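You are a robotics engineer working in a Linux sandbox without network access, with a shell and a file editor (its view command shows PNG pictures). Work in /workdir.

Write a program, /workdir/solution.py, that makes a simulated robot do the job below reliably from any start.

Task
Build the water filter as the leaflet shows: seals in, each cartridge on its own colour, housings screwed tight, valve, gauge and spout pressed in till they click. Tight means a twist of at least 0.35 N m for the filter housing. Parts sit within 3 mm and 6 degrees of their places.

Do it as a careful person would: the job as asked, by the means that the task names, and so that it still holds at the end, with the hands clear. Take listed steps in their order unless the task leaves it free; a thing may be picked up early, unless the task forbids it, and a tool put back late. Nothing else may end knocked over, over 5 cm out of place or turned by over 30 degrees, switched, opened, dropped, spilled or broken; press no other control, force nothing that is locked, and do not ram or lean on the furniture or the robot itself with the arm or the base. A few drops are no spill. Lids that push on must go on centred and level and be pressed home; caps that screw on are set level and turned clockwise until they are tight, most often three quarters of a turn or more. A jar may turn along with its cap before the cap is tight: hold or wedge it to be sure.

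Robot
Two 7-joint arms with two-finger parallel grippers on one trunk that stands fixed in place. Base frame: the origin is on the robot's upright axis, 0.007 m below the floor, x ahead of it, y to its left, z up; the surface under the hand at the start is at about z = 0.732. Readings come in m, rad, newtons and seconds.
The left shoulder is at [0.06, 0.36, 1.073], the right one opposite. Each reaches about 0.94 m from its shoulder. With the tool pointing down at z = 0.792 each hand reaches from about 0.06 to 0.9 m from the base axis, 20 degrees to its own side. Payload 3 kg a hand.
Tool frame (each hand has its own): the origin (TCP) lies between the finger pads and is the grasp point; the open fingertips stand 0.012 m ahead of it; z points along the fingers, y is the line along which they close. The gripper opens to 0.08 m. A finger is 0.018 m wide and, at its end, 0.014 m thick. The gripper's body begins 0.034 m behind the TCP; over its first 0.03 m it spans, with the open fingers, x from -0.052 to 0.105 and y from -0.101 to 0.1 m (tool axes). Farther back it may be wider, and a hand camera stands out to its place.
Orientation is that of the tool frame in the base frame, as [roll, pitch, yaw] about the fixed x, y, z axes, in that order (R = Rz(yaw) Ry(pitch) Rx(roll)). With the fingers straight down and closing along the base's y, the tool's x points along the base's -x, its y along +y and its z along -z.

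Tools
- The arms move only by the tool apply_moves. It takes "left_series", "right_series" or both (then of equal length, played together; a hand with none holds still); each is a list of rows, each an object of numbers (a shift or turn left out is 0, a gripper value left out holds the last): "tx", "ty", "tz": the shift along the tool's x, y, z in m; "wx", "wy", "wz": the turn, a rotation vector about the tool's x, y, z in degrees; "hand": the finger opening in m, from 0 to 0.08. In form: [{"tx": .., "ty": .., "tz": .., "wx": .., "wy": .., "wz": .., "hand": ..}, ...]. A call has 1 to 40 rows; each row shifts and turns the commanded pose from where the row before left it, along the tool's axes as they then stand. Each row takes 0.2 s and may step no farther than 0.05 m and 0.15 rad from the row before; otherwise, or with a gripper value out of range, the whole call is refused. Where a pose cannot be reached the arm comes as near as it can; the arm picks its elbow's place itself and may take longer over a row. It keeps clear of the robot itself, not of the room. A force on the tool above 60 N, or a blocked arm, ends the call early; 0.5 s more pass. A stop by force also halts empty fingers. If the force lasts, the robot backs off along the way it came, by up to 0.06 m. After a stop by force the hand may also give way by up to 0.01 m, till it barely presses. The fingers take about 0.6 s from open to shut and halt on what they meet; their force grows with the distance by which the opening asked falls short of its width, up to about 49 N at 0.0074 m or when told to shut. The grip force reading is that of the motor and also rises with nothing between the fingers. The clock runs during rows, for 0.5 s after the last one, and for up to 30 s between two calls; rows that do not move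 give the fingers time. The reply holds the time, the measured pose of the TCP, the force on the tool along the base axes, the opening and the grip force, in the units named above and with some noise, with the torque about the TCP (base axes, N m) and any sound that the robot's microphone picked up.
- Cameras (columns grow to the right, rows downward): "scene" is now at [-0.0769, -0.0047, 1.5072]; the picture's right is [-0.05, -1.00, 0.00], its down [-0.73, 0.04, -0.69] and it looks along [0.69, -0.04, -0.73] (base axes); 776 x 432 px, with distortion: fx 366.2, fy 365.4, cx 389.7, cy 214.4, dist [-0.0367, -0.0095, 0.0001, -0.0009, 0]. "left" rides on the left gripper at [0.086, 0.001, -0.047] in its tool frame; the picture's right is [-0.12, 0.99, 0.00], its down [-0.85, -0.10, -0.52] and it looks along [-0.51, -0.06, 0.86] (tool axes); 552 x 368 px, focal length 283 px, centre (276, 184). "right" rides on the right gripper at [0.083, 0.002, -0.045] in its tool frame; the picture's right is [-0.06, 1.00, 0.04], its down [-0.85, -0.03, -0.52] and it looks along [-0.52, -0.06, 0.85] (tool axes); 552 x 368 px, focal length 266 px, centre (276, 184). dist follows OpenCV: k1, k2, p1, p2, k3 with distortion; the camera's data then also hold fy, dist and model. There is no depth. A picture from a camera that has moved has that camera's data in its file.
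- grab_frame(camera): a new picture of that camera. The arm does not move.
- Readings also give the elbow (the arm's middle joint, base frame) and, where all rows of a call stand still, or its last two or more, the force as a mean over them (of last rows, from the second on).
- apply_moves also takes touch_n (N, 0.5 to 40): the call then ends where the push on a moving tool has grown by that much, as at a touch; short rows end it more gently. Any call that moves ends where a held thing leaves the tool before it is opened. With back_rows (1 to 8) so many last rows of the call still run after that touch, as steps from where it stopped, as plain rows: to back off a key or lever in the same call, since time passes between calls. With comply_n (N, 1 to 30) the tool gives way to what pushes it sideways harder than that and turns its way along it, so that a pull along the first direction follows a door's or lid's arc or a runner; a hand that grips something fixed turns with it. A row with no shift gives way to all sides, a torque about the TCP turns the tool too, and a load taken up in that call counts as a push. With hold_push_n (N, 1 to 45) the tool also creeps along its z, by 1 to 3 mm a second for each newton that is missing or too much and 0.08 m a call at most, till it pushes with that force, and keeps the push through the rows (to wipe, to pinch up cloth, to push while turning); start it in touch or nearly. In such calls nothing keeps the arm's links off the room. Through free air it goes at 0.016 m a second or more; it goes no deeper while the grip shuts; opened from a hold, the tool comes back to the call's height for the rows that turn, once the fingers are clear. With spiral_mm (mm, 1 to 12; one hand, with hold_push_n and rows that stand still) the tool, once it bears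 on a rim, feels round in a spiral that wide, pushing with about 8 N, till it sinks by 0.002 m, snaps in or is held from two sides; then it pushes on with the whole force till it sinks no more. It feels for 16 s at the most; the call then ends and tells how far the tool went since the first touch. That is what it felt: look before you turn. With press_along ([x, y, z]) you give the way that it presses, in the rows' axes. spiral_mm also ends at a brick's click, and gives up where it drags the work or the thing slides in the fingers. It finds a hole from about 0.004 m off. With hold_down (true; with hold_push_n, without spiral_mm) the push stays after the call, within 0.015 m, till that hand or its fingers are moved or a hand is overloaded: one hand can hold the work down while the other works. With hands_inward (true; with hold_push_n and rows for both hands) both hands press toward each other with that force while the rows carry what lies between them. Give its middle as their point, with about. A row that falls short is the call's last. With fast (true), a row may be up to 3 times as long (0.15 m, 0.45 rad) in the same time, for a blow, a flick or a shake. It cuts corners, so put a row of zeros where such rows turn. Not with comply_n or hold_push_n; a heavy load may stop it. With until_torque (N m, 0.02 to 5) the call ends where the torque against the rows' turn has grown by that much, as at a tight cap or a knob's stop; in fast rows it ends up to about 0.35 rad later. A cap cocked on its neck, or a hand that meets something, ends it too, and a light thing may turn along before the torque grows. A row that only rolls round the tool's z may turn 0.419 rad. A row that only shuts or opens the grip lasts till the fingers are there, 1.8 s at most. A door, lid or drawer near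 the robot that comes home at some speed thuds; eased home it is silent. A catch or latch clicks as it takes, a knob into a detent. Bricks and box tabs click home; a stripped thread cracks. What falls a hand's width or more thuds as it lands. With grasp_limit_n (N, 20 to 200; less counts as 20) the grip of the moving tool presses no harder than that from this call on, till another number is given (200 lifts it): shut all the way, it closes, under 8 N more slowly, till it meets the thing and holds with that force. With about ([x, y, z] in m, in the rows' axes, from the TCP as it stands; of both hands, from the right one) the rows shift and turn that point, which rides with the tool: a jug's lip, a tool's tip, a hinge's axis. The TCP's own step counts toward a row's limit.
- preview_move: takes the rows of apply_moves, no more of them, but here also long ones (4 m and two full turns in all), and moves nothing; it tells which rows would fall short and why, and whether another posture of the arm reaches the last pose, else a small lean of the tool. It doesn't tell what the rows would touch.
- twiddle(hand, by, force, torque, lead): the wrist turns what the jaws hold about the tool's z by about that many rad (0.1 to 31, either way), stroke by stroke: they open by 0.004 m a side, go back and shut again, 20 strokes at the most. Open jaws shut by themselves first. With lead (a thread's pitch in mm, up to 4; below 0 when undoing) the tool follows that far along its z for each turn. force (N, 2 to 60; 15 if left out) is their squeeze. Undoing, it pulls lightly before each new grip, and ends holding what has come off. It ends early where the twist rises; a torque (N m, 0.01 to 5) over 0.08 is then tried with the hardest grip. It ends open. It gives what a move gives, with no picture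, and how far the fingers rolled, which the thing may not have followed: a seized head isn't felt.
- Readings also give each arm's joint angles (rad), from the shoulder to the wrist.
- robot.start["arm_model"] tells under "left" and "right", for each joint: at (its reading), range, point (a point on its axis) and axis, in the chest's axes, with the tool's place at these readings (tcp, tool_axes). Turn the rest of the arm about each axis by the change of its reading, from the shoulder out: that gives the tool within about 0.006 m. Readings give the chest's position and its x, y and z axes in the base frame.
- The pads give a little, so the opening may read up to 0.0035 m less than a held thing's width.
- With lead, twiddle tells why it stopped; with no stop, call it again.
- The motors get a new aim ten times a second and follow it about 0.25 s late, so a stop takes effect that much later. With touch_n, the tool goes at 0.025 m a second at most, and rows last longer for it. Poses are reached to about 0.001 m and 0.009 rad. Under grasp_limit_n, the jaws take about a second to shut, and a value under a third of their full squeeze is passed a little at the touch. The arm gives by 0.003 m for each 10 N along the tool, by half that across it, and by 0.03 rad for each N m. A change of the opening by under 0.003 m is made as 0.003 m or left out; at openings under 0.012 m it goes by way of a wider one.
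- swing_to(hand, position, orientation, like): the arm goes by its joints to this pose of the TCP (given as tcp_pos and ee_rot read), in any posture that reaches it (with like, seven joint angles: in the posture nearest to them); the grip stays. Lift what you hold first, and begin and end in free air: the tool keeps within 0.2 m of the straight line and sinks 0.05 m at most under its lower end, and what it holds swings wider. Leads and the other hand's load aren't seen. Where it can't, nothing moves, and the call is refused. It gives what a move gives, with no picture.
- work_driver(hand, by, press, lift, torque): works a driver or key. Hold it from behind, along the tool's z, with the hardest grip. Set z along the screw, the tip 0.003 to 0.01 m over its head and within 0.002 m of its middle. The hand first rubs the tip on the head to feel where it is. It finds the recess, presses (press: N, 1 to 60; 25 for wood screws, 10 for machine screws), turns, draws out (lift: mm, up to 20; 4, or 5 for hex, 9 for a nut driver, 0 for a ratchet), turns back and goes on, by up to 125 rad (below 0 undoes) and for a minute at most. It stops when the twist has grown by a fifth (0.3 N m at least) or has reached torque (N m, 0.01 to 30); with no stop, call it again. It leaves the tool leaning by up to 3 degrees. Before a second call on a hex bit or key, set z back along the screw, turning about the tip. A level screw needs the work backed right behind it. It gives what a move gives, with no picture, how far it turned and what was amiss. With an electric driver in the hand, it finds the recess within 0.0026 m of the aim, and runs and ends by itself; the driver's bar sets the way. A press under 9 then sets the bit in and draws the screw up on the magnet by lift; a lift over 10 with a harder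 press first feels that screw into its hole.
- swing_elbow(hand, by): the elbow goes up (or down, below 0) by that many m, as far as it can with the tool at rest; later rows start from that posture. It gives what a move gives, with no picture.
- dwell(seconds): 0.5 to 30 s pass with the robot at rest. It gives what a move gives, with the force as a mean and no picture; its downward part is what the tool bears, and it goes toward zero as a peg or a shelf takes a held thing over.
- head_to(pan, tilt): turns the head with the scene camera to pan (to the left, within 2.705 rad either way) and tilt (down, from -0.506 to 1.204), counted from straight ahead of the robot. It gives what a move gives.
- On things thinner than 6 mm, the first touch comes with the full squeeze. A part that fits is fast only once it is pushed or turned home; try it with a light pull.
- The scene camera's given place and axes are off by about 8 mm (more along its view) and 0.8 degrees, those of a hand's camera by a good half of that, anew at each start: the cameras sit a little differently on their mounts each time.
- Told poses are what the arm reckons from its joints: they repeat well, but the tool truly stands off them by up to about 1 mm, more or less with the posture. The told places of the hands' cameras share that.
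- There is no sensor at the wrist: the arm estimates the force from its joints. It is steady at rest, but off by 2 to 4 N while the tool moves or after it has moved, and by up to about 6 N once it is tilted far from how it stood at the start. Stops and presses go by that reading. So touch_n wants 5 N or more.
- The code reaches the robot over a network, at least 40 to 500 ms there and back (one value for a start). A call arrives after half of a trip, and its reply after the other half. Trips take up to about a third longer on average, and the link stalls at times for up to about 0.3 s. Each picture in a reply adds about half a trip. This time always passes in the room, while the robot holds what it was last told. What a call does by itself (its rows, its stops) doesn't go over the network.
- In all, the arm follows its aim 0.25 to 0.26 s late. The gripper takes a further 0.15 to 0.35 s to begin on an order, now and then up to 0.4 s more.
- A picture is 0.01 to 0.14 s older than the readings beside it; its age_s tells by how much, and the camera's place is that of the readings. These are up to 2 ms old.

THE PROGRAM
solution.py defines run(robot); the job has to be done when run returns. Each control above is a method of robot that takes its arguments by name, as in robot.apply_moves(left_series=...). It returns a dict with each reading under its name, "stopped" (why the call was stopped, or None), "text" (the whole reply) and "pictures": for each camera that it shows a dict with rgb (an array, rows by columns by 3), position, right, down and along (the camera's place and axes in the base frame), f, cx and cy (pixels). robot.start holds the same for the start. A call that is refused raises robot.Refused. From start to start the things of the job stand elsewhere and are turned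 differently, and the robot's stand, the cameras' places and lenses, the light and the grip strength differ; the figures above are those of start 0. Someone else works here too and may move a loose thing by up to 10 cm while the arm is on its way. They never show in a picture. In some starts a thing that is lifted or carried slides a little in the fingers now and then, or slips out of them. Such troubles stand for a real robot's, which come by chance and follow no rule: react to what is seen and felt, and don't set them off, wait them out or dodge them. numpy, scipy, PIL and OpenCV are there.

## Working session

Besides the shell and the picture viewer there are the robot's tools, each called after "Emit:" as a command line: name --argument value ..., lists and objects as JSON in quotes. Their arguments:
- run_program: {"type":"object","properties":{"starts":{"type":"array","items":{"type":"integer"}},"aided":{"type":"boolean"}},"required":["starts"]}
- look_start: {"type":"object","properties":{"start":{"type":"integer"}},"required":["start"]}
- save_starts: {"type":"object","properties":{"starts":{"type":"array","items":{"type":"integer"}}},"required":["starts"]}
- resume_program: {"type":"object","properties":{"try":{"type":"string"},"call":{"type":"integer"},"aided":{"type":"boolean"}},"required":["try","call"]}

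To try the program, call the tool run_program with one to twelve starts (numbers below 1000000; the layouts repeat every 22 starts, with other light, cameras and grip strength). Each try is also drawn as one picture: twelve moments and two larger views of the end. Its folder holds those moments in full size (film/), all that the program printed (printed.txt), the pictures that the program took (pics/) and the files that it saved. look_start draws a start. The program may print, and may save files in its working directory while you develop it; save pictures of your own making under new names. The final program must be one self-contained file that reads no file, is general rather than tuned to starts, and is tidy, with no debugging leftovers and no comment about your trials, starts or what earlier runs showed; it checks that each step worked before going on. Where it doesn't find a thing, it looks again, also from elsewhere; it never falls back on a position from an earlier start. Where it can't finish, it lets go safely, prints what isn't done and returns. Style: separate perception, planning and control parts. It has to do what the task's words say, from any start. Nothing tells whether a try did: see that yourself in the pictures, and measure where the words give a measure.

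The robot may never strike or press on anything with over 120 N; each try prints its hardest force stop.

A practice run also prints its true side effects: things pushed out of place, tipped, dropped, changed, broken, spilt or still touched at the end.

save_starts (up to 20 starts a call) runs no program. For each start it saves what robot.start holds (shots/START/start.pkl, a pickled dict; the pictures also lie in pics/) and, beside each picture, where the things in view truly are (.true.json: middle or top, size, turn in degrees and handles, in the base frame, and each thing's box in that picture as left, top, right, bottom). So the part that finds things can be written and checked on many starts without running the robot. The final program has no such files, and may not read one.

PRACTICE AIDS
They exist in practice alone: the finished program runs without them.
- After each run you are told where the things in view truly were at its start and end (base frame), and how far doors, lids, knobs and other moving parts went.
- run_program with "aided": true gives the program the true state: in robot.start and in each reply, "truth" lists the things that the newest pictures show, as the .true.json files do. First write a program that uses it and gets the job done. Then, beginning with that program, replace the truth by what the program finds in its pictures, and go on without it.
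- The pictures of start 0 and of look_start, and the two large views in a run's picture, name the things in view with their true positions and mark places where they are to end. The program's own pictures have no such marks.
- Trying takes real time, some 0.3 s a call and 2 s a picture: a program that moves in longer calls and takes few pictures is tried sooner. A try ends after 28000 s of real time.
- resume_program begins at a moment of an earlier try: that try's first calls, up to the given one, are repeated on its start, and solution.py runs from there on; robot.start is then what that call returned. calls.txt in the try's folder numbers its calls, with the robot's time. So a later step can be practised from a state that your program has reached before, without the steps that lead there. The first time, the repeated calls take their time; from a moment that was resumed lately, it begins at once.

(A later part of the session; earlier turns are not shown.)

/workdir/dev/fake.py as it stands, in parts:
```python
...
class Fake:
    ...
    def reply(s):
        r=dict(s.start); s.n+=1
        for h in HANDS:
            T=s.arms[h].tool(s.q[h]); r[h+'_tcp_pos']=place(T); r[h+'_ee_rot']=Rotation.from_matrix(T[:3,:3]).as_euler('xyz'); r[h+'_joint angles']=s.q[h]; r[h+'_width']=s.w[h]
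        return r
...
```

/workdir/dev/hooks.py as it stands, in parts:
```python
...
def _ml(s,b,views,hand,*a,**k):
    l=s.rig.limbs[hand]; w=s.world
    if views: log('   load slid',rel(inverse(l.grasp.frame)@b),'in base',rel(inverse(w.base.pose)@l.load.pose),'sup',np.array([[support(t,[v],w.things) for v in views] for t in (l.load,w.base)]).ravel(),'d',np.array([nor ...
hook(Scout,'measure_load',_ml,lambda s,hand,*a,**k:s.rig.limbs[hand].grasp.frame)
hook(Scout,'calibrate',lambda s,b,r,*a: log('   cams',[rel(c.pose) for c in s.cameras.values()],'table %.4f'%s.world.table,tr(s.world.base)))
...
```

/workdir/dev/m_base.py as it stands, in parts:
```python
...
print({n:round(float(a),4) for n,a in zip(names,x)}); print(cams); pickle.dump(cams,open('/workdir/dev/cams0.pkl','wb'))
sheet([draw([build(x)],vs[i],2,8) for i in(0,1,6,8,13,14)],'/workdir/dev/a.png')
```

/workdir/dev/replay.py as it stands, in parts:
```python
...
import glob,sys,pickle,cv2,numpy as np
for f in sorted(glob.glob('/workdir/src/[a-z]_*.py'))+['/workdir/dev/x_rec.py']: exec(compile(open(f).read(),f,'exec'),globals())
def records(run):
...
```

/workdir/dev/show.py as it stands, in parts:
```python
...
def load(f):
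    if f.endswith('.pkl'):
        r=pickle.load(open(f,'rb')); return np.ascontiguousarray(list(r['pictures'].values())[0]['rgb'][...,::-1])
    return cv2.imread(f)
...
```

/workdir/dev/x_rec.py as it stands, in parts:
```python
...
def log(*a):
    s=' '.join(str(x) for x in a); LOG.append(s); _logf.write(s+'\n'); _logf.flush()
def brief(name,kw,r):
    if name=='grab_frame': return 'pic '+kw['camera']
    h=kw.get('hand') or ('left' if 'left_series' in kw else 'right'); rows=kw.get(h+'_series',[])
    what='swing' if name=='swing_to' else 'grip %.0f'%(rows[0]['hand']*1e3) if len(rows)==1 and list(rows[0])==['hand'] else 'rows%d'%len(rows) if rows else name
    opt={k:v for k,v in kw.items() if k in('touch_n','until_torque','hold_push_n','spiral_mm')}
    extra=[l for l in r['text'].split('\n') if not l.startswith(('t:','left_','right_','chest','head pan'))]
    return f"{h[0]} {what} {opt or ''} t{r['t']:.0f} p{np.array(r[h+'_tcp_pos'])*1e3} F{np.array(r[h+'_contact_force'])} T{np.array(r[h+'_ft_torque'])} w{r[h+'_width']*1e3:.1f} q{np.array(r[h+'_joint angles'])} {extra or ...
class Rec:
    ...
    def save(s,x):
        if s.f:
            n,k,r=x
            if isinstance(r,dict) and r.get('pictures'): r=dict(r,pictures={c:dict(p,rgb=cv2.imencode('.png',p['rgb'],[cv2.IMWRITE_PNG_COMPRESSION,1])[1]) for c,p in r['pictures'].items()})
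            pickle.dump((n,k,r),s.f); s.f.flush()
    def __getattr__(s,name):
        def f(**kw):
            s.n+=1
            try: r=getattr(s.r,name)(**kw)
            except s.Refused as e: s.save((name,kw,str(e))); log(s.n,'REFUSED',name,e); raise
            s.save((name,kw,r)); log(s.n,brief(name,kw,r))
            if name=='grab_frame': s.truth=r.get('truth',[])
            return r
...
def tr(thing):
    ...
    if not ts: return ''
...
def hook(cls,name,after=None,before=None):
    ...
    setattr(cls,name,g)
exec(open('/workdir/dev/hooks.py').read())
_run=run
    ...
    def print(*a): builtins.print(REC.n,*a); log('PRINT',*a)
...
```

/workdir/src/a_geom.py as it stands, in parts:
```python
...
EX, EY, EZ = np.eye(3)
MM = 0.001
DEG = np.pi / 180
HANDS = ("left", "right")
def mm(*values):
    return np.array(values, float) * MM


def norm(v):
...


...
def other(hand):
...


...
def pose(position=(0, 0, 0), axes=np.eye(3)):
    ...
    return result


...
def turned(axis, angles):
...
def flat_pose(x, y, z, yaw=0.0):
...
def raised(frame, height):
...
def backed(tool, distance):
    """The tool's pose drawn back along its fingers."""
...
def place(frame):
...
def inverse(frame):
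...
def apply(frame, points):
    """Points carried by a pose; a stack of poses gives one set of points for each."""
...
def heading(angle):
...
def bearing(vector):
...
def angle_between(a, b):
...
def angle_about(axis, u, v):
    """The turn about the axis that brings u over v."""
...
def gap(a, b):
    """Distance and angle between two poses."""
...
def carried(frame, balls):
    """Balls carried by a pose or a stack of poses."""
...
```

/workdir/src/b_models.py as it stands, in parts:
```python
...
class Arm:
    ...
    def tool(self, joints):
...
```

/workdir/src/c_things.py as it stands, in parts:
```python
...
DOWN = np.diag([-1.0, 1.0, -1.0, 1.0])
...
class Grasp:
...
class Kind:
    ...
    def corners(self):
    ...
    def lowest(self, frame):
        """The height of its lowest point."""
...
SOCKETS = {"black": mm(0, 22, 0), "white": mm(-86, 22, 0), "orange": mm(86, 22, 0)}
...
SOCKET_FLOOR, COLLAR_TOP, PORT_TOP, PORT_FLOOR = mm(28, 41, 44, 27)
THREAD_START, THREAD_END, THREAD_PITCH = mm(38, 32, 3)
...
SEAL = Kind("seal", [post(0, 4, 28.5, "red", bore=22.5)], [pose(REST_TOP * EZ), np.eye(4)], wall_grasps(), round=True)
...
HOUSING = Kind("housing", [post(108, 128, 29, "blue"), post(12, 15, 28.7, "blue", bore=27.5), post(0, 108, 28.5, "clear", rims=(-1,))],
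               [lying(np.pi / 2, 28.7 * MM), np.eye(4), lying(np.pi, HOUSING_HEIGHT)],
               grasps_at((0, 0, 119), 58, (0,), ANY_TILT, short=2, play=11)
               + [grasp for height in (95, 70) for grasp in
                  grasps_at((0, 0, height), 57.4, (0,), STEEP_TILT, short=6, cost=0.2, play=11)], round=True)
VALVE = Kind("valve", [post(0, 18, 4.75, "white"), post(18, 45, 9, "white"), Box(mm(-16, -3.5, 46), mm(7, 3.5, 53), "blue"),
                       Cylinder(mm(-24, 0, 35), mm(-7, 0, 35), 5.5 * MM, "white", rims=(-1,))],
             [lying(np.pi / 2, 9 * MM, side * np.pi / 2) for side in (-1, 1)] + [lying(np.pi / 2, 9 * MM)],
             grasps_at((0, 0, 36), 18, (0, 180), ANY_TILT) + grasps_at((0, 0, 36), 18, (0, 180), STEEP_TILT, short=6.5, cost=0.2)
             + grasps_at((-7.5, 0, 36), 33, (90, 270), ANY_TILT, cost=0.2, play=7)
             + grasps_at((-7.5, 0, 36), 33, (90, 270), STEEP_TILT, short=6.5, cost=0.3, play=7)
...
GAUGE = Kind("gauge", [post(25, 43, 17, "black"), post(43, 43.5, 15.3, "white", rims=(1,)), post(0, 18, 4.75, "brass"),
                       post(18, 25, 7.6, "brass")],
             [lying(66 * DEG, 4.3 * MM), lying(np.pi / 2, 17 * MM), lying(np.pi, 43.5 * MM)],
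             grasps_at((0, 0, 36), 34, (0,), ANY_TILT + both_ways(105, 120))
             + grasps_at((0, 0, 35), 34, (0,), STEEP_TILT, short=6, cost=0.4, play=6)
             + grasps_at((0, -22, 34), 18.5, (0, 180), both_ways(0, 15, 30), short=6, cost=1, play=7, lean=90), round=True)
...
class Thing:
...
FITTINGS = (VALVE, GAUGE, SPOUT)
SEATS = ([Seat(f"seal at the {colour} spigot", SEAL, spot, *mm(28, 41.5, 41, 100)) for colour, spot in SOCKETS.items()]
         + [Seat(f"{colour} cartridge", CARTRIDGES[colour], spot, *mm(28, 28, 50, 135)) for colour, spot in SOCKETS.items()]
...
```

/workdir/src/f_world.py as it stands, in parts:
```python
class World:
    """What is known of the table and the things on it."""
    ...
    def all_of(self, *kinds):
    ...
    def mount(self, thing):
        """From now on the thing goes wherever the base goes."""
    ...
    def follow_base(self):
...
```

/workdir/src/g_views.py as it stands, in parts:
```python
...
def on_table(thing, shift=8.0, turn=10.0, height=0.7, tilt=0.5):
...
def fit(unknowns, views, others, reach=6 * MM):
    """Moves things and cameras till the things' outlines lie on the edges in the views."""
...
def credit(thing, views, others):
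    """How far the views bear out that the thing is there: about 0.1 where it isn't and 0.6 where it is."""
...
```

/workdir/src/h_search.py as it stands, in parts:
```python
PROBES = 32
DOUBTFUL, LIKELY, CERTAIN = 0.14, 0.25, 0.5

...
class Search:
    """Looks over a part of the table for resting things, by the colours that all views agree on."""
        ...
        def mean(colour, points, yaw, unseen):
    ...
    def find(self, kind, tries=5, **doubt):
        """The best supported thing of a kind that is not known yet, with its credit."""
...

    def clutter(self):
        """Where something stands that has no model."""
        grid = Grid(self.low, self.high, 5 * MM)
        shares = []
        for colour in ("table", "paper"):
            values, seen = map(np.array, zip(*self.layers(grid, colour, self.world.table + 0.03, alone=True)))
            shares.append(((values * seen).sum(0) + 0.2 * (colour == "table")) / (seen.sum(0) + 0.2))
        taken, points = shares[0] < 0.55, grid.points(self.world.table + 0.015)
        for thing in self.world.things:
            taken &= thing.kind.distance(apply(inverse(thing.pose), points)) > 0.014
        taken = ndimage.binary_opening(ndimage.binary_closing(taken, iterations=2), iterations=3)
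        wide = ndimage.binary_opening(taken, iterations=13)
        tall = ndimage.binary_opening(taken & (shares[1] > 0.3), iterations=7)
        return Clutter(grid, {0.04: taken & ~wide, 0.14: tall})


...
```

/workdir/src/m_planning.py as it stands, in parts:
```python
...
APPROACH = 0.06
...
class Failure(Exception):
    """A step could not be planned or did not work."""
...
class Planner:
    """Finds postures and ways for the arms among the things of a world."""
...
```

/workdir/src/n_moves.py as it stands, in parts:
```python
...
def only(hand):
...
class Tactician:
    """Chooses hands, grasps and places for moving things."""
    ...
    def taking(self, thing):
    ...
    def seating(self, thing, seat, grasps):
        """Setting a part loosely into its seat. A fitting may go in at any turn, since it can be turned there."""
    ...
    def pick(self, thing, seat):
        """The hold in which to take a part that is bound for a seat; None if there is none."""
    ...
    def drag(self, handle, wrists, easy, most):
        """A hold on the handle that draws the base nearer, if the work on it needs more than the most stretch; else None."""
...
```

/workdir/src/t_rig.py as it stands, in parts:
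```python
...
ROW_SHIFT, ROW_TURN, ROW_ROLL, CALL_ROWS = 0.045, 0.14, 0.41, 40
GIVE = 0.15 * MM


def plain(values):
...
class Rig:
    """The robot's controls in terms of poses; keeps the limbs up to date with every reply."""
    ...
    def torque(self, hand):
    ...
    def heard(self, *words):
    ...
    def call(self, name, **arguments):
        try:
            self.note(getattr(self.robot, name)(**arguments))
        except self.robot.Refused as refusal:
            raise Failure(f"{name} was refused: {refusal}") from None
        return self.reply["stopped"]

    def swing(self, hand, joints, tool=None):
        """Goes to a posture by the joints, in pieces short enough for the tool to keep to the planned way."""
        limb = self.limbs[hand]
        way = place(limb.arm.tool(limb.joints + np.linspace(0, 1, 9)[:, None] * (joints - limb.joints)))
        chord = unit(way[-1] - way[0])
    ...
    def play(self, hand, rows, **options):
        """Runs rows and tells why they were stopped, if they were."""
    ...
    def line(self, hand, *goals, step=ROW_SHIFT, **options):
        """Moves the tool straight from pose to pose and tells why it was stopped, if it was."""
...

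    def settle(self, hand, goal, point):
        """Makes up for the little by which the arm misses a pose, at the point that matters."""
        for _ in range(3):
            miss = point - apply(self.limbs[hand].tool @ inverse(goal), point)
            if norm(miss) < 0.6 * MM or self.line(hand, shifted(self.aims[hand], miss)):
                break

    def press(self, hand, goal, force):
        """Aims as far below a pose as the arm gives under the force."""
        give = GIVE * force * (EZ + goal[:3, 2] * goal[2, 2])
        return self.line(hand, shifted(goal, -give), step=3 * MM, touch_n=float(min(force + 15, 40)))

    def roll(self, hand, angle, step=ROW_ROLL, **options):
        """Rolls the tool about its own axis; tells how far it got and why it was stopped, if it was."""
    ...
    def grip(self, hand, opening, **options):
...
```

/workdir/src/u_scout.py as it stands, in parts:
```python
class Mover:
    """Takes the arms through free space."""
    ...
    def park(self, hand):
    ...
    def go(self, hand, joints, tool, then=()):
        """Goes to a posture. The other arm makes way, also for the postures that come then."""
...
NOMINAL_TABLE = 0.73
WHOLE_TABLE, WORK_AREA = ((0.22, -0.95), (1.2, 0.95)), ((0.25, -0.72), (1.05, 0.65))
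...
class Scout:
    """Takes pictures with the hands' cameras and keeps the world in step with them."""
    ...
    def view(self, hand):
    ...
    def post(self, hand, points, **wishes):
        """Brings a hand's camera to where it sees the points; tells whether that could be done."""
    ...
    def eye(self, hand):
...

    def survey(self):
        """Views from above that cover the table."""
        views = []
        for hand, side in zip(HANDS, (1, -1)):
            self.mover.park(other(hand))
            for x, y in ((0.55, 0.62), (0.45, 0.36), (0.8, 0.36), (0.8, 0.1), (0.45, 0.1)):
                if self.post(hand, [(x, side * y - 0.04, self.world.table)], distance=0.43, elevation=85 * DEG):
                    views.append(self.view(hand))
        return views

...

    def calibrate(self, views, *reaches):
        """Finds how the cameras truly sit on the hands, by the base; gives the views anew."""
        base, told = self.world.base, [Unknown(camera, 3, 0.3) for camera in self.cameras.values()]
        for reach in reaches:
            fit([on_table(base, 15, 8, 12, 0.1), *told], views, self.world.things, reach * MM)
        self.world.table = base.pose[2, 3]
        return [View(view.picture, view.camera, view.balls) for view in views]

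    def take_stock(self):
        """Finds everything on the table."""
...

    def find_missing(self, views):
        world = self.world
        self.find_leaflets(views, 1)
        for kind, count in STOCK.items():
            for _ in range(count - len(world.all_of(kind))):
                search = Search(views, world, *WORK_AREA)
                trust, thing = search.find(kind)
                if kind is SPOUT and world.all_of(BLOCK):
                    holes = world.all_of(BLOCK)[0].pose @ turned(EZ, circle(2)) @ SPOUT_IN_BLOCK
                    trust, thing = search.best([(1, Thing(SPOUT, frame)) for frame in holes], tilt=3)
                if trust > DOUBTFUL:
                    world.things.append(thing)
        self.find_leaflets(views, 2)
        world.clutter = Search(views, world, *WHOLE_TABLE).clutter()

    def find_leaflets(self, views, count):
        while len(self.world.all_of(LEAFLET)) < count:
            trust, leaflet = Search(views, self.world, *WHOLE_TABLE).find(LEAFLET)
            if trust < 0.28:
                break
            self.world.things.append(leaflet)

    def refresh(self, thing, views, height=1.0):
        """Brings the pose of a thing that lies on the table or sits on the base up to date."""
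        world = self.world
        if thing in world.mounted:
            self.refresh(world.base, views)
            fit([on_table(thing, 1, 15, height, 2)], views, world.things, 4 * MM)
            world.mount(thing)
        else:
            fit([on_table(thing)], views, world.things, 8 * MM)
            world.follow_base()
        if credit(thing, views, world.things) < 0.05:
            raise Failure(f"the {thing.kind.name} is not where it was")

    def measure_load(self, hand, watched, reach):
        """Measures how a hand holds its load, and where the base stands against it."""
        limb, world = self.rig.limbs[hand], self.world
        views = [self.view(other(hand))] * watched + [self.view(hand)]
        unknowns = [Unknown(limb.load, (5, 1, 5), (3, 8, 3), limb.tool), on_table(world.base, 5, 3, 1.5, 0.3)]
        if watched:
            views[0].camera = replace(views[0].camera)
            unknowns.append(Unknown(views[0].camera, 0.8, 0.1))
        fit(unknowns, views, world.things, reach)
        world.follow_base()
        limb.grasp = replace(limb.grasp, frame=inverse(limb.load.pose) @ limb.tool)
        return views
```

```bash
cd /workdir && python - <<'EOF'
import re
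p='src/t_rig.py'; s=open(p).read()
s=s.replace('''            raise Failure(f"{name} was refused: {refusal}") from None
        return self.reply["stopped"]
''','''            raise Failure(f"{name} was refused: {refusal}") from None
        for hand, limb in self.limbs.items():
            if limb.load and limb.opening < EMPTY:
                lost, limb.load, self.aims[hand] = limb.load, None, limb.tool
                raise Failure(f"the {lost.kind.name} slipped out of the fingers")
        return self.reply["stopped"]
''')
s=s.replace("GIVE = 0.15 * MM\n","GIVE = 0.15 * MM\nEMPTY = 1.5 * MM\n")
a=s.index("    def settle("); b=s.index("    def press(")
s=s[:a]+'''    def nudge(self, hand, *goals, **options):
        """Like line, but makes up for the little by which the tool now misses its aim."""
        return self.line(hand, *(goals @ inverse(self.limbs[hand].tool) @ self.aims[hand]), **options)

    def feel_for_hole(self, hand, width):
        limb = self.limbs[hand]
        self.play(hand, [{}] * 3, hold_push_n=8, spiral_mm=width / MM, press_along=plain(-limb.tool[2, :3]))
        self.aims[hand] = limb.tool

'''+s[b:]
open(p,'w').write(s)

p='src/u_scout.py'; s=open(p).read()
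a=s.index("    def survey("); b=s.index("    def calibrate(")
s=s[:a]+'''    def survey(self, scatter=0.0):
        """Views from above that cover the table."""
        views = []
        for hand, side in zip(HANDS, (1, -1)):
            self.mover.park(other(hand))
            for x, y in ((0.55, 0.62), (0.45, 0.36), (0.8, 0.36), (0.8, 0.1), (0.45, 0.1)):
                point = (x, side * y - 0.04, self.world.table) + scatter * heading(self.planner.random.uniform(-np.pi, np.pi))
                if self.post(hand, [point], distance=0.43, elevation=85 * DEG):
                    views.append(self.view(hand))
        return views

    def circle(self, hand, points, distance, elevations):
        """Views of some points from several sides, with the camera turned several ways."""
        views, sides, rights = [], [], []
        self.mover.park(other(hand))
        for elevation in elevations:
            if self.post(hand, points, distance=distance, elevation=elevation * DEG, unlike=sides, unrolled=rights):
                views.append(self.view(hand))
                sides.append(place(self.eye(hand)) - np.mean(points, axis=0))
                rights.append(self.eye(hand)[:3, 0])
        return views

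    def circle_base(self):
        points = apply(self.world.base.pose, list(SOCKETS.values())) + COLLAR_TOP * EZ
        return [view for hand in HANDS[::-1] for view in self.circle(hand, points, 0.23, (35, 45, 75))]

    def circle_spot(self, spot, distance):
        hand = min(HANDS, key=lambda hand: norm(self.rig.limbs[hand].arm.shoulder - spot))
        return self.circle(hand, [(*spot[:2], self.world.table + 0.02)], distance, (85, 55, 55))

'''+s[b:]
a=s.index("    def find_missing("); b=s.index("    def find_leaflets(")
s=s[:a]+'''    def review(self, spot, seat):
        """Finds all loose things anew, with a closer look at one spot; gives the part that sits in the seat, if one does."""
        world = self.world
        views = self.circle_spot(spot, 0.33) + self.survey(scatter=0.05)
        world.things = [world.base, *world.mounted]
        self.refresh(world.base, views)
        part = Thing(seat.kind, seat.frame(world.base, seat.loose))
        trust = Search(views, world, *WORK_AREA).in_seat(part)
        if trust > LIKELY:
            world.things.append(part)
            world.mount(part)
        self.find_missing(views)
        return part if trust > LIKELY else None

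    def relocate(self, thing, distance):
        """Looks closely round the place where a loose thing was, and finds it anew."""
        world, spot = self.world, thing.middle
        views = self.circle_spot(spot, distance)
        world.things.remove(thing)
        search = Search(views, world, spot - 0.45 * distance, spot + 0.45 * distance)
        trust, found = max(search.best([(1, replace(thing))]), search.find(thing.kind), key=lambda result: result[0])
        if trust < DOUBTFUL:
            raise Failure(f"the {thing.kind.name} is not where it was")
        fit([on_table(found, height=3, tilt=4)], views, world.things, 3 * MM)
        thing.pose = found.pose
        world.things.append(thing)

'''+s[a:]
s=s.replace('''        if credit(thing, views, world.things) < 0.05:
            raise Failure(f"the {thing.kind.name} is not where it was")
''','''        if credit(thing, views, world.things) < UNLIKELY:
            raise Failure(f"the {thing.kind.name} is not where it was")

    def watch(self, hold, seat):
        """Brings the free hand's camera to where it sees a part enter its seat; tells whether that could be done."""
        points = place(seat.frame(self.world.base, seat.mouth)) + mm(2, 14)[:, None] * EZ
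        own_view = place(hold.tools[1] @ self.cameras[hold.hand].mount) - points[0]
        return self.post(other(hold.hand), points, elevation=28 * DEG, work=hold.joints, unlike=[own_view, hold.tools[1][:3, 0]])
''')
s=s.replace('''        limb.grasp = replace(limb.grasp, frame=inverse(limb.load.pose) @ limb.tool)
        return views
''','''        limb.grasp = replace(limb.grasp, frame=inverse(limb.load.pose) @ limb.tool)
        return views

    def inspect(self, part):
        """Measures from two sides how a part sits on the base."""
        hand = min(HANDS, key=lambda hand: norm(place(self.rig.limbs[hand].tool) - part.middle))
        views = [self.view(hand)]
        top = apply(part.pose, part.kind.corners.max(0) * EZ)
        if self.post(hand, [top], distance=0.16, elevation=80 * DEG, unlike=[place(self.eye(hand)) - top]):
            views.append(self.view(hand))
        self.refresh(part, views, height=5)
        return views
''')
open(p,'w').write(s)

p='src/h_search.py'; s=open(p).read()
s=s.replace("DOUBTFUL, LIKELY, CERTAIN = 0.14, 0.25, 0.5","UNLIKELY, DOUBTFUL, LIKELY, CERTAIN = 0.05, 0.14, 0.25, 0.5")
s=s.replace('''    def clutter(self):''','''    def in_seat(self, part):
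        """Fits a part that may stand on the base at its pose, turned any way; gives its credit."""
        known, best = self.world.things, (0.0, part.pose)
        for frame in part.pose @ turned(EZ, circle(1 if part.kind.round else 12)):
            part.pose = frame
            fit([on_table(part, 1.5, 20, 6, 5)], self.views, known)
            best = max(best, (credit(part, self.views, known), part.pose), key=lambda result: result[0])
        trust, part.pose = best
        return trust

    def clutter(self):''')
open(p,'w').write(s)

p='src/c_things.py'; s=open(p).read()
s=s.replace("*mm(28, 41.5, 41, 100))","*mm(28, 41.5, 43, 100))")
open(p,'w').write(s)
EOF
cat > src/v_skills.py <<'EOF'


FEEL = 7.0
PRESS_GRASP = Grasp(pose(16 * MM * EZ) @ DOWN, 15 * MM, 23 * MM)
CAP_GRASPS = [grasp for grasp in HOUSING.grasps if grasp.tilt < DEG]
STROKE, TIGHT = 4.3, 0.5


class Handler:
    """Takes, moves and leaves things."""

    def __init__(self, robot):
        self.rig, self.world = Rig(robot), World(NOMINAL_TABLE)
        self.planner = Planner(self.world, self.rig.limbs)
        self.tactician, self.mover = Tactician(self.planner), Mover(self.rig, self.planner)
        self.scout = Scout(self.rig, self.planner, self.mover)

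    def come_to(self, thing, hold, opening):
        """Brings the open hand before a thing and looks at it; gives the hold's poses for where it truly is."""
        self.rig.grip(hold.hand, opening)
        self.mover.go(hold.hand, hold.joints[0], hold.tools[0], hold.joints)
        expected = thing.pose
        self.scout.refresh(thing, [self.scout.view(hold.hand)])
        return thing.pose @ inverse(expected) @ hold.tools

    def close_on(self, thing, hold, tool):
        rig, hand = self.rig, hold.hand
        rig.limbs[hand].grasp = hold.grasp
        if rig.line(hand, backed(tool, 0.04), tool, touch_n=FEEL) and gap(rig.limbs[hand].tool, tool)[0] > 3 * MM:
            raise Failure(f"the fingers met something on their way to the {thing.kind.name}")
        if not -4 * MM < rig.grip(hand, 0) - hold.grasp.width < 3 * MM:
            raise Failure(f"the {thing.kind.name} is not properly between the fingers")

    def let_go(self, hand):
        limb = self.rig.limbs[hand]
        opening = max(limb.grasp.release, limb.opening + 8 * MM)
        limb.load = limb.grasp = None
        self.rig.grip(hand, opening)
        self.rig.line(hand, backed(limb.tool, APPROACH))

    def take(self, thing, hold):
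        tools = self.come_to(thing, hold, hold.grasp.opening)
        self.close_on(thing, hold, tools[1])
        self.rig.limbs[hold.hand].load = thing
        if self.rig.line(hold.hand, tools[2], step=0.015):
            raise Failure(f"the {thing.kind.name} did not come along")

    def set_down(self, hold):
        self.mover.go(hold.hand, hold.joints[2], hold.tools[2], hold.joints)
        if not self.rig.line(hold.hand, raised(hold.tools[1], 8 * MM), touch_n=FEEL):
            self.rig.line(hold.hand, raised(hold.tools[1], -1 * MM), step=2 * MM, touch_n=FEEL)
        self.let_go(hold.hand)

    def free_hands(self):
        """Lets go of what is gripped where it stands, and sets down what is carried."""
        for hand, limb in self.rig.limbs.items():
            if limb.load:
                height = limb.load.kind.lowest(limb.load.pose) - self.world.table
                self.rig.line(hand, raised(limb.tool, np.clip(0.15 - height, 0, 0.11)), step=0.02)
                hold = self.tactician.detour(limb.load, [limb.grasp], only(hand), 0.0)
                if hold:
                    self.set_down(hold)
                else:
                    self.rig.line(hand, raised(limb.tool, -height - 0.11), touch_n=FEEL)
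            if limb.grasp:
                self.let_go(hand)

    def draw_base(self, handle, wrists, easy, most):
        """Draws the base nearer if the work on it lies too far out; tells whether it did."""
        hold = self.tactician.drag(handle, wrists, easy, most)
        if hold:
            base, limb = self.world.base, self.rig.limbs[hold.hand]
            tools = self.come_to(base, hold, hold.grasp.release)
            self.close_on(handle, hold, tools[1])
            start = limb.tool
            self.rig.line(hold.hand, *raised(tools[1:-1], 4 * MM), tools[-2], step=8 * MM)
            end = limb.tool @ inverse(start) @ base.pose
            base.pose = flat_pose(*place(end)[:2], self.world.table, bearing(end[:3, 0]))
            self.world.follow_base()
            self.let_go(hold.hand)
            self.scout.refresh(base, self.scout.circle_base())
        return bool(hold)


class Builder(Handler):
    """Puts the filter together."""

    def __init__(self, robot):
        super().__init__(robot)
        self.parts, self.done, self.latest = {}, [], None

    def choose(self, seat):
        """A loose part for a seat, the hold to take it in, and the hold to set it down in if it has to be taken anew."""
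        loose = [thing for thing in self.world.all_of(seat.kind) if thing not in self.world.mounted]
        if seat.kind is HOUSING:
            loose.sort(key=lambda thing: -self.tactician.taking(thing).costs.min())
        for thing in loose:
            self.latest = thing
            if seat.kind in (VALVE, GAUGE):
                self.scout.relocate(thing, 0.2)
            hold, detour = self.tactician.pick(thing, seat)
            if hold:
                return thing, hold, detour
        raise Failure(f"no {seat.kind.name} can be {'taken' if loose else 'seen'}")

    def fetch(self, seat):
        """Gets a part into a hand that can set it into the seat, and gives that hand."""
        for _ in range(4):
            thing, hold, detour = self.choose(seat)
            self.take(thing, hold)
            if not detour:
                return hold.hand
            self.set_down(detour)
        raise Failure(f"the {seat.kind.name} cannot be got into a useful hold")

    def bring_over(self, hand, seat):
        """Carries a part over its seat; gives its turn about the seat's axis, and whether the other hand watches."""
        limb = self.rig.limbs[hand]
        for _ in range(3):
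            hold = self.tactician.seating(limb.load, seat, [limb.grasp]).best(only(hand))
            if not hold:
                break
            spin = inverse(seat.frame(self.world.base, seat.loose)) @ hold.frame
            self.mover.go(hand, hold.joints[2], hold.tools[2], hold.joints)
            watched = self.scout.watch(hold, seat)
            self.scout.measure_load(hand, watched, 8 * MM)
            shift, turn = gap(hold.grasp.frame, limb.grasp.frame)
            if shift < 5 * MM and turn < 8 * DEG:
                return spin, watched
        raise Failure(f"the {seat.kind.name} has slid too far in the fingers")

    def line_up(self, hand, seat, spin, watched):
        """Brings a part's foot straight over the mouth of its seat."""
        limb, base = self.rig.limbs[hand], self.world.base
        for _ in range(4):
            heights = (max(self.height(limb.load), seat.mouth + 5 * MM), seat.mouth + 5 * MM)
            if self.rig.nudge(hand, *(seat.frame(base, height) @ spin @ limb.grasp.frame for height in heights), touch_n=12):
                raise Failure(f"the {seat.kind.name} met something on its way down")
            self.scout.measure_load(hand, watched, 3 * MM)
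            miss = inverse(seat.frame(base, heights[1]) @ spin) @ limb.load.pose
            if norm(miss[:2, 3]) < 1 * MM and angle_between(miss[:3, 2], EZ) < 2 * DEG:
                break

    def height(self, part):
        return part.pose[2, 3] - self.world.base.pose[2, 3]

    def set_in(self, hand, seat):
        """Sets the part that a hand holds loosely into its seat."""
        rig, part = self.rig, self.rig.limbs[hand].load
        spin, watched = self.bring_over(hand, seat)
        depth = seat.loose + (3 * MM if seat.kind in FITTINGS else -2 * MM)
        enough = seat.mouth + 4 * MM if seat.kind is SEAL else (seat.mouth + seat.loose) / 2
        for _ in range(3):
            self.line_up(hand, seat, spin, watched)
            above = rig.aims[hand]
            rig.line(hand, raised(above, depth - self.height(part)), step=1.5 * MM, touch_n=FEEL)
            if self.height(part) > enough and seat.kind is not SEAL:
                rig.feel_for_hole(hand, 3 * MM)
            if self.height(part) < enough:
                self.parts[seat] = part
                rig.limbs[hand].load = None
                self.world.mount(part)
                return self.let_go(hand)
            rig.line(hand, above)
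            self.scout.measure_load(hand, watched, 6 * MM)
        raise Failure(f"the {seat.name} does not go in")

    def put_home(self, part, seat, height):
        part.pose = seat.frame(self.world.base, height) @ turned(EZ, -self.twist(part))
        self.world.mount(part)

    def twist(self, part):
        """The turn that would bring a part in line with the base."""
        return angle_about(EZ, part.pose[:3, 0], self.world.base.pose[:3, 0])

    def check_seated(self, part, seat):
        self.put_home(part, seat, seat.home)
        self.scout.inspect(part)
        if abs(self.height(part) - seat.home) > 2.5 * MM or angle_between(part.pose[:3, 2], EZ) > 4 * DEG:
            raise Failure(f"the {seat.name} does not sit properly")
        self.put_home(part, seat, seat.home)

    def press_seal(self, seal, seat):
        """Pushes a seal down to the socket's floor with both fingertips, twice and crosswise."""
        top = seat.mouth + 3 * MM
        self.put_home(seal, seat, top)
        hold, _ = self.tactician.stroke(seal, np.pi / 2, [PRESS_GRASP])
        tools = self.come_to(self.world.base, hold, PRESS_GRASP.opening)
        for way in (tools[1:2], tools[1:-1]):
            self.rig.line(hold.hand, *way)
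            self.rig.press(hold.hand, raised(way[-1], seat.home - top), 18)
        self.rig.line(hold.hand, tools[-1])

    def screw(self, housing, seat):
        """Turns a housing down its thread, stroke by stroke, till it is tight."""
        rig, total = self.rig, 0.0
        self.put_home(housing, seat, self.height(housing))
        hold, stroke = self.tactician.stroke(housing, -STROKE, CAP_GRASPS)
        hand = hold.hand
        start = self.come_to(self.world.base, hold, hold.grasp.release)[1]
        self.close_on(housing, hold, start)
        while total < 20:
            rig.line(hand, raised(start, -3 * MM))
            fast = np.clip(10 - total, 0, -stroke)
            rolled, stopped = rig.roll(hand, fast, until_torque=0.3) if fast > 0 else (0, None)
            if not stopped and fast < -stroke:
                more, stopped = rig.roll(hand, -stroke - fast, 0.05, until_torque=0.2)
                rolled += more
            total += rolled
            print("rolled", rolled, total)
            if stopped:
                for _ in range(12):
                    rig.roll(hand, 0.02)
                    if abs(rig.torque(hand)[2]) > 0.8:
                        break
                break
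            start = raised(start, -rolled * THREAD_PITCH / (2 * np.pi))
            rig.grip(hand, hold.grasp.release)
            rig.roll(hand, stroke)
            rig.line(hand, start)
            rig.grip(hand, 0)
        self.let_go(hand)

    def click(self, hand, part, seat):
        goal = raised(self.rig.aims[hand], seat.home - self.height(part))
        for force in (15, 25, 35, 45):
            self.rig.press(hand, goal, force)
            if self.rig.heard("snap", "click"):
                return self.rig.line(hand, goal)
        raise Failure(f"the {seat.name} did not click")

    def press_fitting(self, part, seat):
        """Turns a fitting in its port, stroke by stroke, till it faces as in the leaflet, and presses it home."""
        for _ in range(12):
            self.scout.inspect(part)
            if seat.kind is GAUGE:
                part.pose = seat.frame(self.world.base, seat.loose)
            self.put_home(part, seat, seat.loose)
            twist = self.twist(part)
            hold, angle = self.tactician.stroke(part, twist, part.kind.grasps)
            tools = self.come_to(self.world.base, hold, hold.grasp.release)
            self.close_on(part, hold, tools[1])
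            self.rig.line(hold.hand, *tools[2:-1])
            part.pose = part.pose @ turned(EZ, angle)
            self.world.mount(part)
            if abs(twist) < 12 * DEG and angle == twist:
                self.click(hold.hand, part, seat)
                return self.let_go(hold.hand)
            self.let_go(hold.hand)
        raise Failure(f"the {seat.name} cannot be turned the right way")

    def fill(self, seat):
        if seat not in self.parts:
            self.set_in(self.fetch(seat), seat)
        part = self.parts[seat]
        if seat.kind is SEAL:
            self.press_seal(part, seat)
        elif seat.kind is HOUSING:
            self.screw(part, seat)
        elif seat.kind in FITTINGS:
            self.press_fitting(part, seat)
        self.check_seated(part, seat)

    def recover(self, seat):
        self.free_hands()
        self.world.mounted.pop(self.parts.pop(seat, None), None)
        part = self.scout.review((self.latest or self.world.base).middle, seat)
        if part:
            self.parts[seat] = part

    def attempt(self, seat):
        for trial in range(TRIALS):
            try:
                if trial:
                    self.recover(seat)
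                return self.fill(seat)
            except Failure as failure:
                print(f"{seat.name}: {failure}")
        raise Failure(f"the {seat.name} could not be fitted")

    def build(self):
        self.scout.take_stock()
        for seat in SEATS:
            self.attempt(seat)
            self.done.append(seat)
        for hand in HANDS:
            self.mover.park(hand)


TRIALS = 2


def run(robot):
    Builder(robot).build()
EOF
python - <<'EOF'
p='/workdir/dev/x_rec.py'; s=open(p).read()
s=s.replace("if not l.startswith(('t:','left_','right_','chest','head pan'))]","if not l.startswith(('t:','left_','right_','chest','head pan')) and 'joints allow' not in l]\n    extra=[l.replace('the force on the tool','F').replace('The commanded pose now lies on','CMD')[:170] for l in extra]")
s=s.replace(""" q{np.array(r[h+'_joint angles'])} {extra or ''}\"""",""" {extra or ''}"+(f" q{np.array(r[h+'_joint angles'])}" if name=='swing_to' else '')""")
s=s.replace("if name=='grab_frame': s.truth=r.get('truth',[])","""if name=='grab_frame': s.truth=r.get('truth',[])""")
open(p,'w').write(s)
p='/workdir/dev/hooks.py'; s=open(p).read()
s=s.replace("tr(l.load))\n","tr(l.load),'| base',tr(w.base)[8:])\n")
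s+='''hook(Scout,'relocate',lambda s,b,r,t,*a: log('   relocate',t.kind.name,'moved',(t.middle-apply(b,t.kind.middle))*1e3,'%.1fdeg'%(gap(b,t.pose)[1]/DEG),tr(t)),lambda s,t,*a,**k:t.pose)
hook(Tactician,'stroke',lambda s,b,r,t,turn,*a: r and log('   stroke %.2f of %.2f %s tilt %.0f w%.0f cost %.1f'%(r[1],turn,r[0].hand,r[0].grasp.tilt/DEG,r[0].grasp.width*1e3,r[0].cost)))
hook(Search,'in_seat',lambda s,b,r,t: log('   in_seat %.2f'%r))
'''
open(p,'w').write(s)
EOF
cat > dev/x_short.py <<'EOF'
SEATS=[SEATS[i] for i in (0,3,6,9,10,11)]
EOF
cat > dev/pp.py <<'EOF'
"""pp.py RUN scale ncols call... : montage of a run's own pictures"""
import sys,glob,cv2,pickle,numpy as np
R=[]
with open(glob.glob(f'/workdir/runs/{sys.argv[1]}*/rec.pkl')[0],'rb') as f:
    while True:
        try: R.append(pickle.load(f))
        except EOFError: break
sc=float(sys.argv[2]); nc=int(sys.argv[3]); L=[]
for n in sys.argv[4:]:
    im=cv2.resize(cv2.imdecode(list(R[int(n)][2]['pictures'].values())[0]['rgb'],1)[...,::-1].copy(),None,fx=sc,fy=sc,interpolation=cv2.INTER_CUBIC); cv2.putText(im,n,(4,18),0,.6,(0,255,255),2); L.append(im)
while len(L)%nc: L.append(L[0]*0)
cv2.imwrite('/workdir/dev/a.png',np.vstack([np.hstack(L[i:i+nc]) for i in range(0,len(L),nc)]))
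EOF
python dev/build.py dev/x_rec.py
```

```text
2273 lines
```

Emit:
run_program --starts '[18]' --aided true

```text
start 18: the program ran to its end; ended at 553 s after 298 calls; force stops 0; side effects: none; picture: runs/022_start18/film.png
truly, at the start (base frame, m): filter base middle [0.484, 0.163, 0.741], turned -17.0 degrees; red seal middle [0.716, 0.19, 0.732], turned -15.0 degrees; white sediment cartridge middle [0.594, 0.327, 0.766], turned 53.0 degrees; red seal middle [0.714, 0.105, 0.732], turned -22.0 degrees; black carbon cartridge middle [0.751, 0.28, 0.766], turned 26.0 degrees; red seal middle [0.708, 0.013, 0.732], turned -166.0 degrees; orange mineral cartridge middle [0.666, 0.326, 0.766], turned 112.0 degrees; filter housing middle [0.632, -0.047, 0.744], turned 70.0 degrees; filter housing middle [0.439, -0.257, 0.744], turned -77.0 degrees; filter housing middle [0.819, -0.105, 0.78], turned 152.0 degrees; inlet valve middle [0.425, -0.031, 0.724], turned -168.0 degrees; pressure gauge middle [0.741, -0.086, 0.729], turned -68.0 degrees; swan neck spout middle [0.746, -0.222, 0.799], turned -90.0 degrees; fittings block middle [0.676, -0.191, 0.727], turned -90.0 degrees; cardamom cup middle [0.592, 0.399, 0.733], turned 51.0 degrees; chilli cup middle [0.68, 0.455, 0.733], turned -53.0 degrees
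truly, at the end (base frame, m): filter base middle [0.48, 0.161, 0.741], turned -19.0 degrees; red seal middle [0.568, 0.153, 0.746], turned -101.0 degrees; white sediment cartridge middle [0.405, 0.209, 0.794], turned -77.0 degrees; red seal middle [0.406, 0.21, 0.746], turned 84.0 degrees; black carbon cartridge middle [0.488, 0.182, 0.794], turned 163.0 degrees; red seal middle [0.487, 0.181, 0.746], turned 118.0 degrees; orange mineral cartridge middle [0.569, 0.154, 0.794], turned 83.0 degrees; filter housing middle [0.632, -0.047, 0.744], turned 70.0 degrees; filter housing middle [0.487, 0.181, 0.812], turned -70.0 degrees; filter housing middle [0.819, -0.105, 0.78], turned 152.0 degrees; inlet valve middle [0.425, -0.031, 0.724], turned -168.0 degrees; pressure gauge middle [0.741, -0.086, 0.729], turned -68.0 degrees; swan neck spout middle [0.746, -0.222, 0.799], turned -90.0 degrees; seal rest middle [0.715, 0.101, 0.723], turned -93.0 degrees; cardamom cup middle [0.592, 0.399, 0.733], turned 51.0 degrees; chilli cup middle [0.68, 0.455, 0.733], turned -53.0 degrees
227 rolled 4.297209595413224 4.297209595413224
233 rolled 4.298234736581072 8.595444331994296
239 rolled 1.3729763940318134 9.968420726026109
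256 housing over the black cartridge: the housing over the black cartridge does not sit properly
292 rolled 2.5269975290780007 2.5269975290780007
298 housing over the black cartridge: the housing over the black cartridge does not sit properly
298 Traceback (most recent call last):
  File "solution.py", line 2271, in run
    try: _run(REC)
         ~~~~^^^^^
  File "solution.py", line 2215, in run
    Builder(robot).build()
    ~~~~~~~~~~~~~~~~~~~~^^
  File "solution.py", line 2205, in build
    self.attempt(seat)
    ~~~~~~~~~~~~^^^^^^
  File "solution.py", line 2200, in attempt
    raise Failure(f"the {seat.name} could not be fitted")
<run_path>.Failure: the housing over the black cartridge could not be fitted

298 real 657 cpu 70
```

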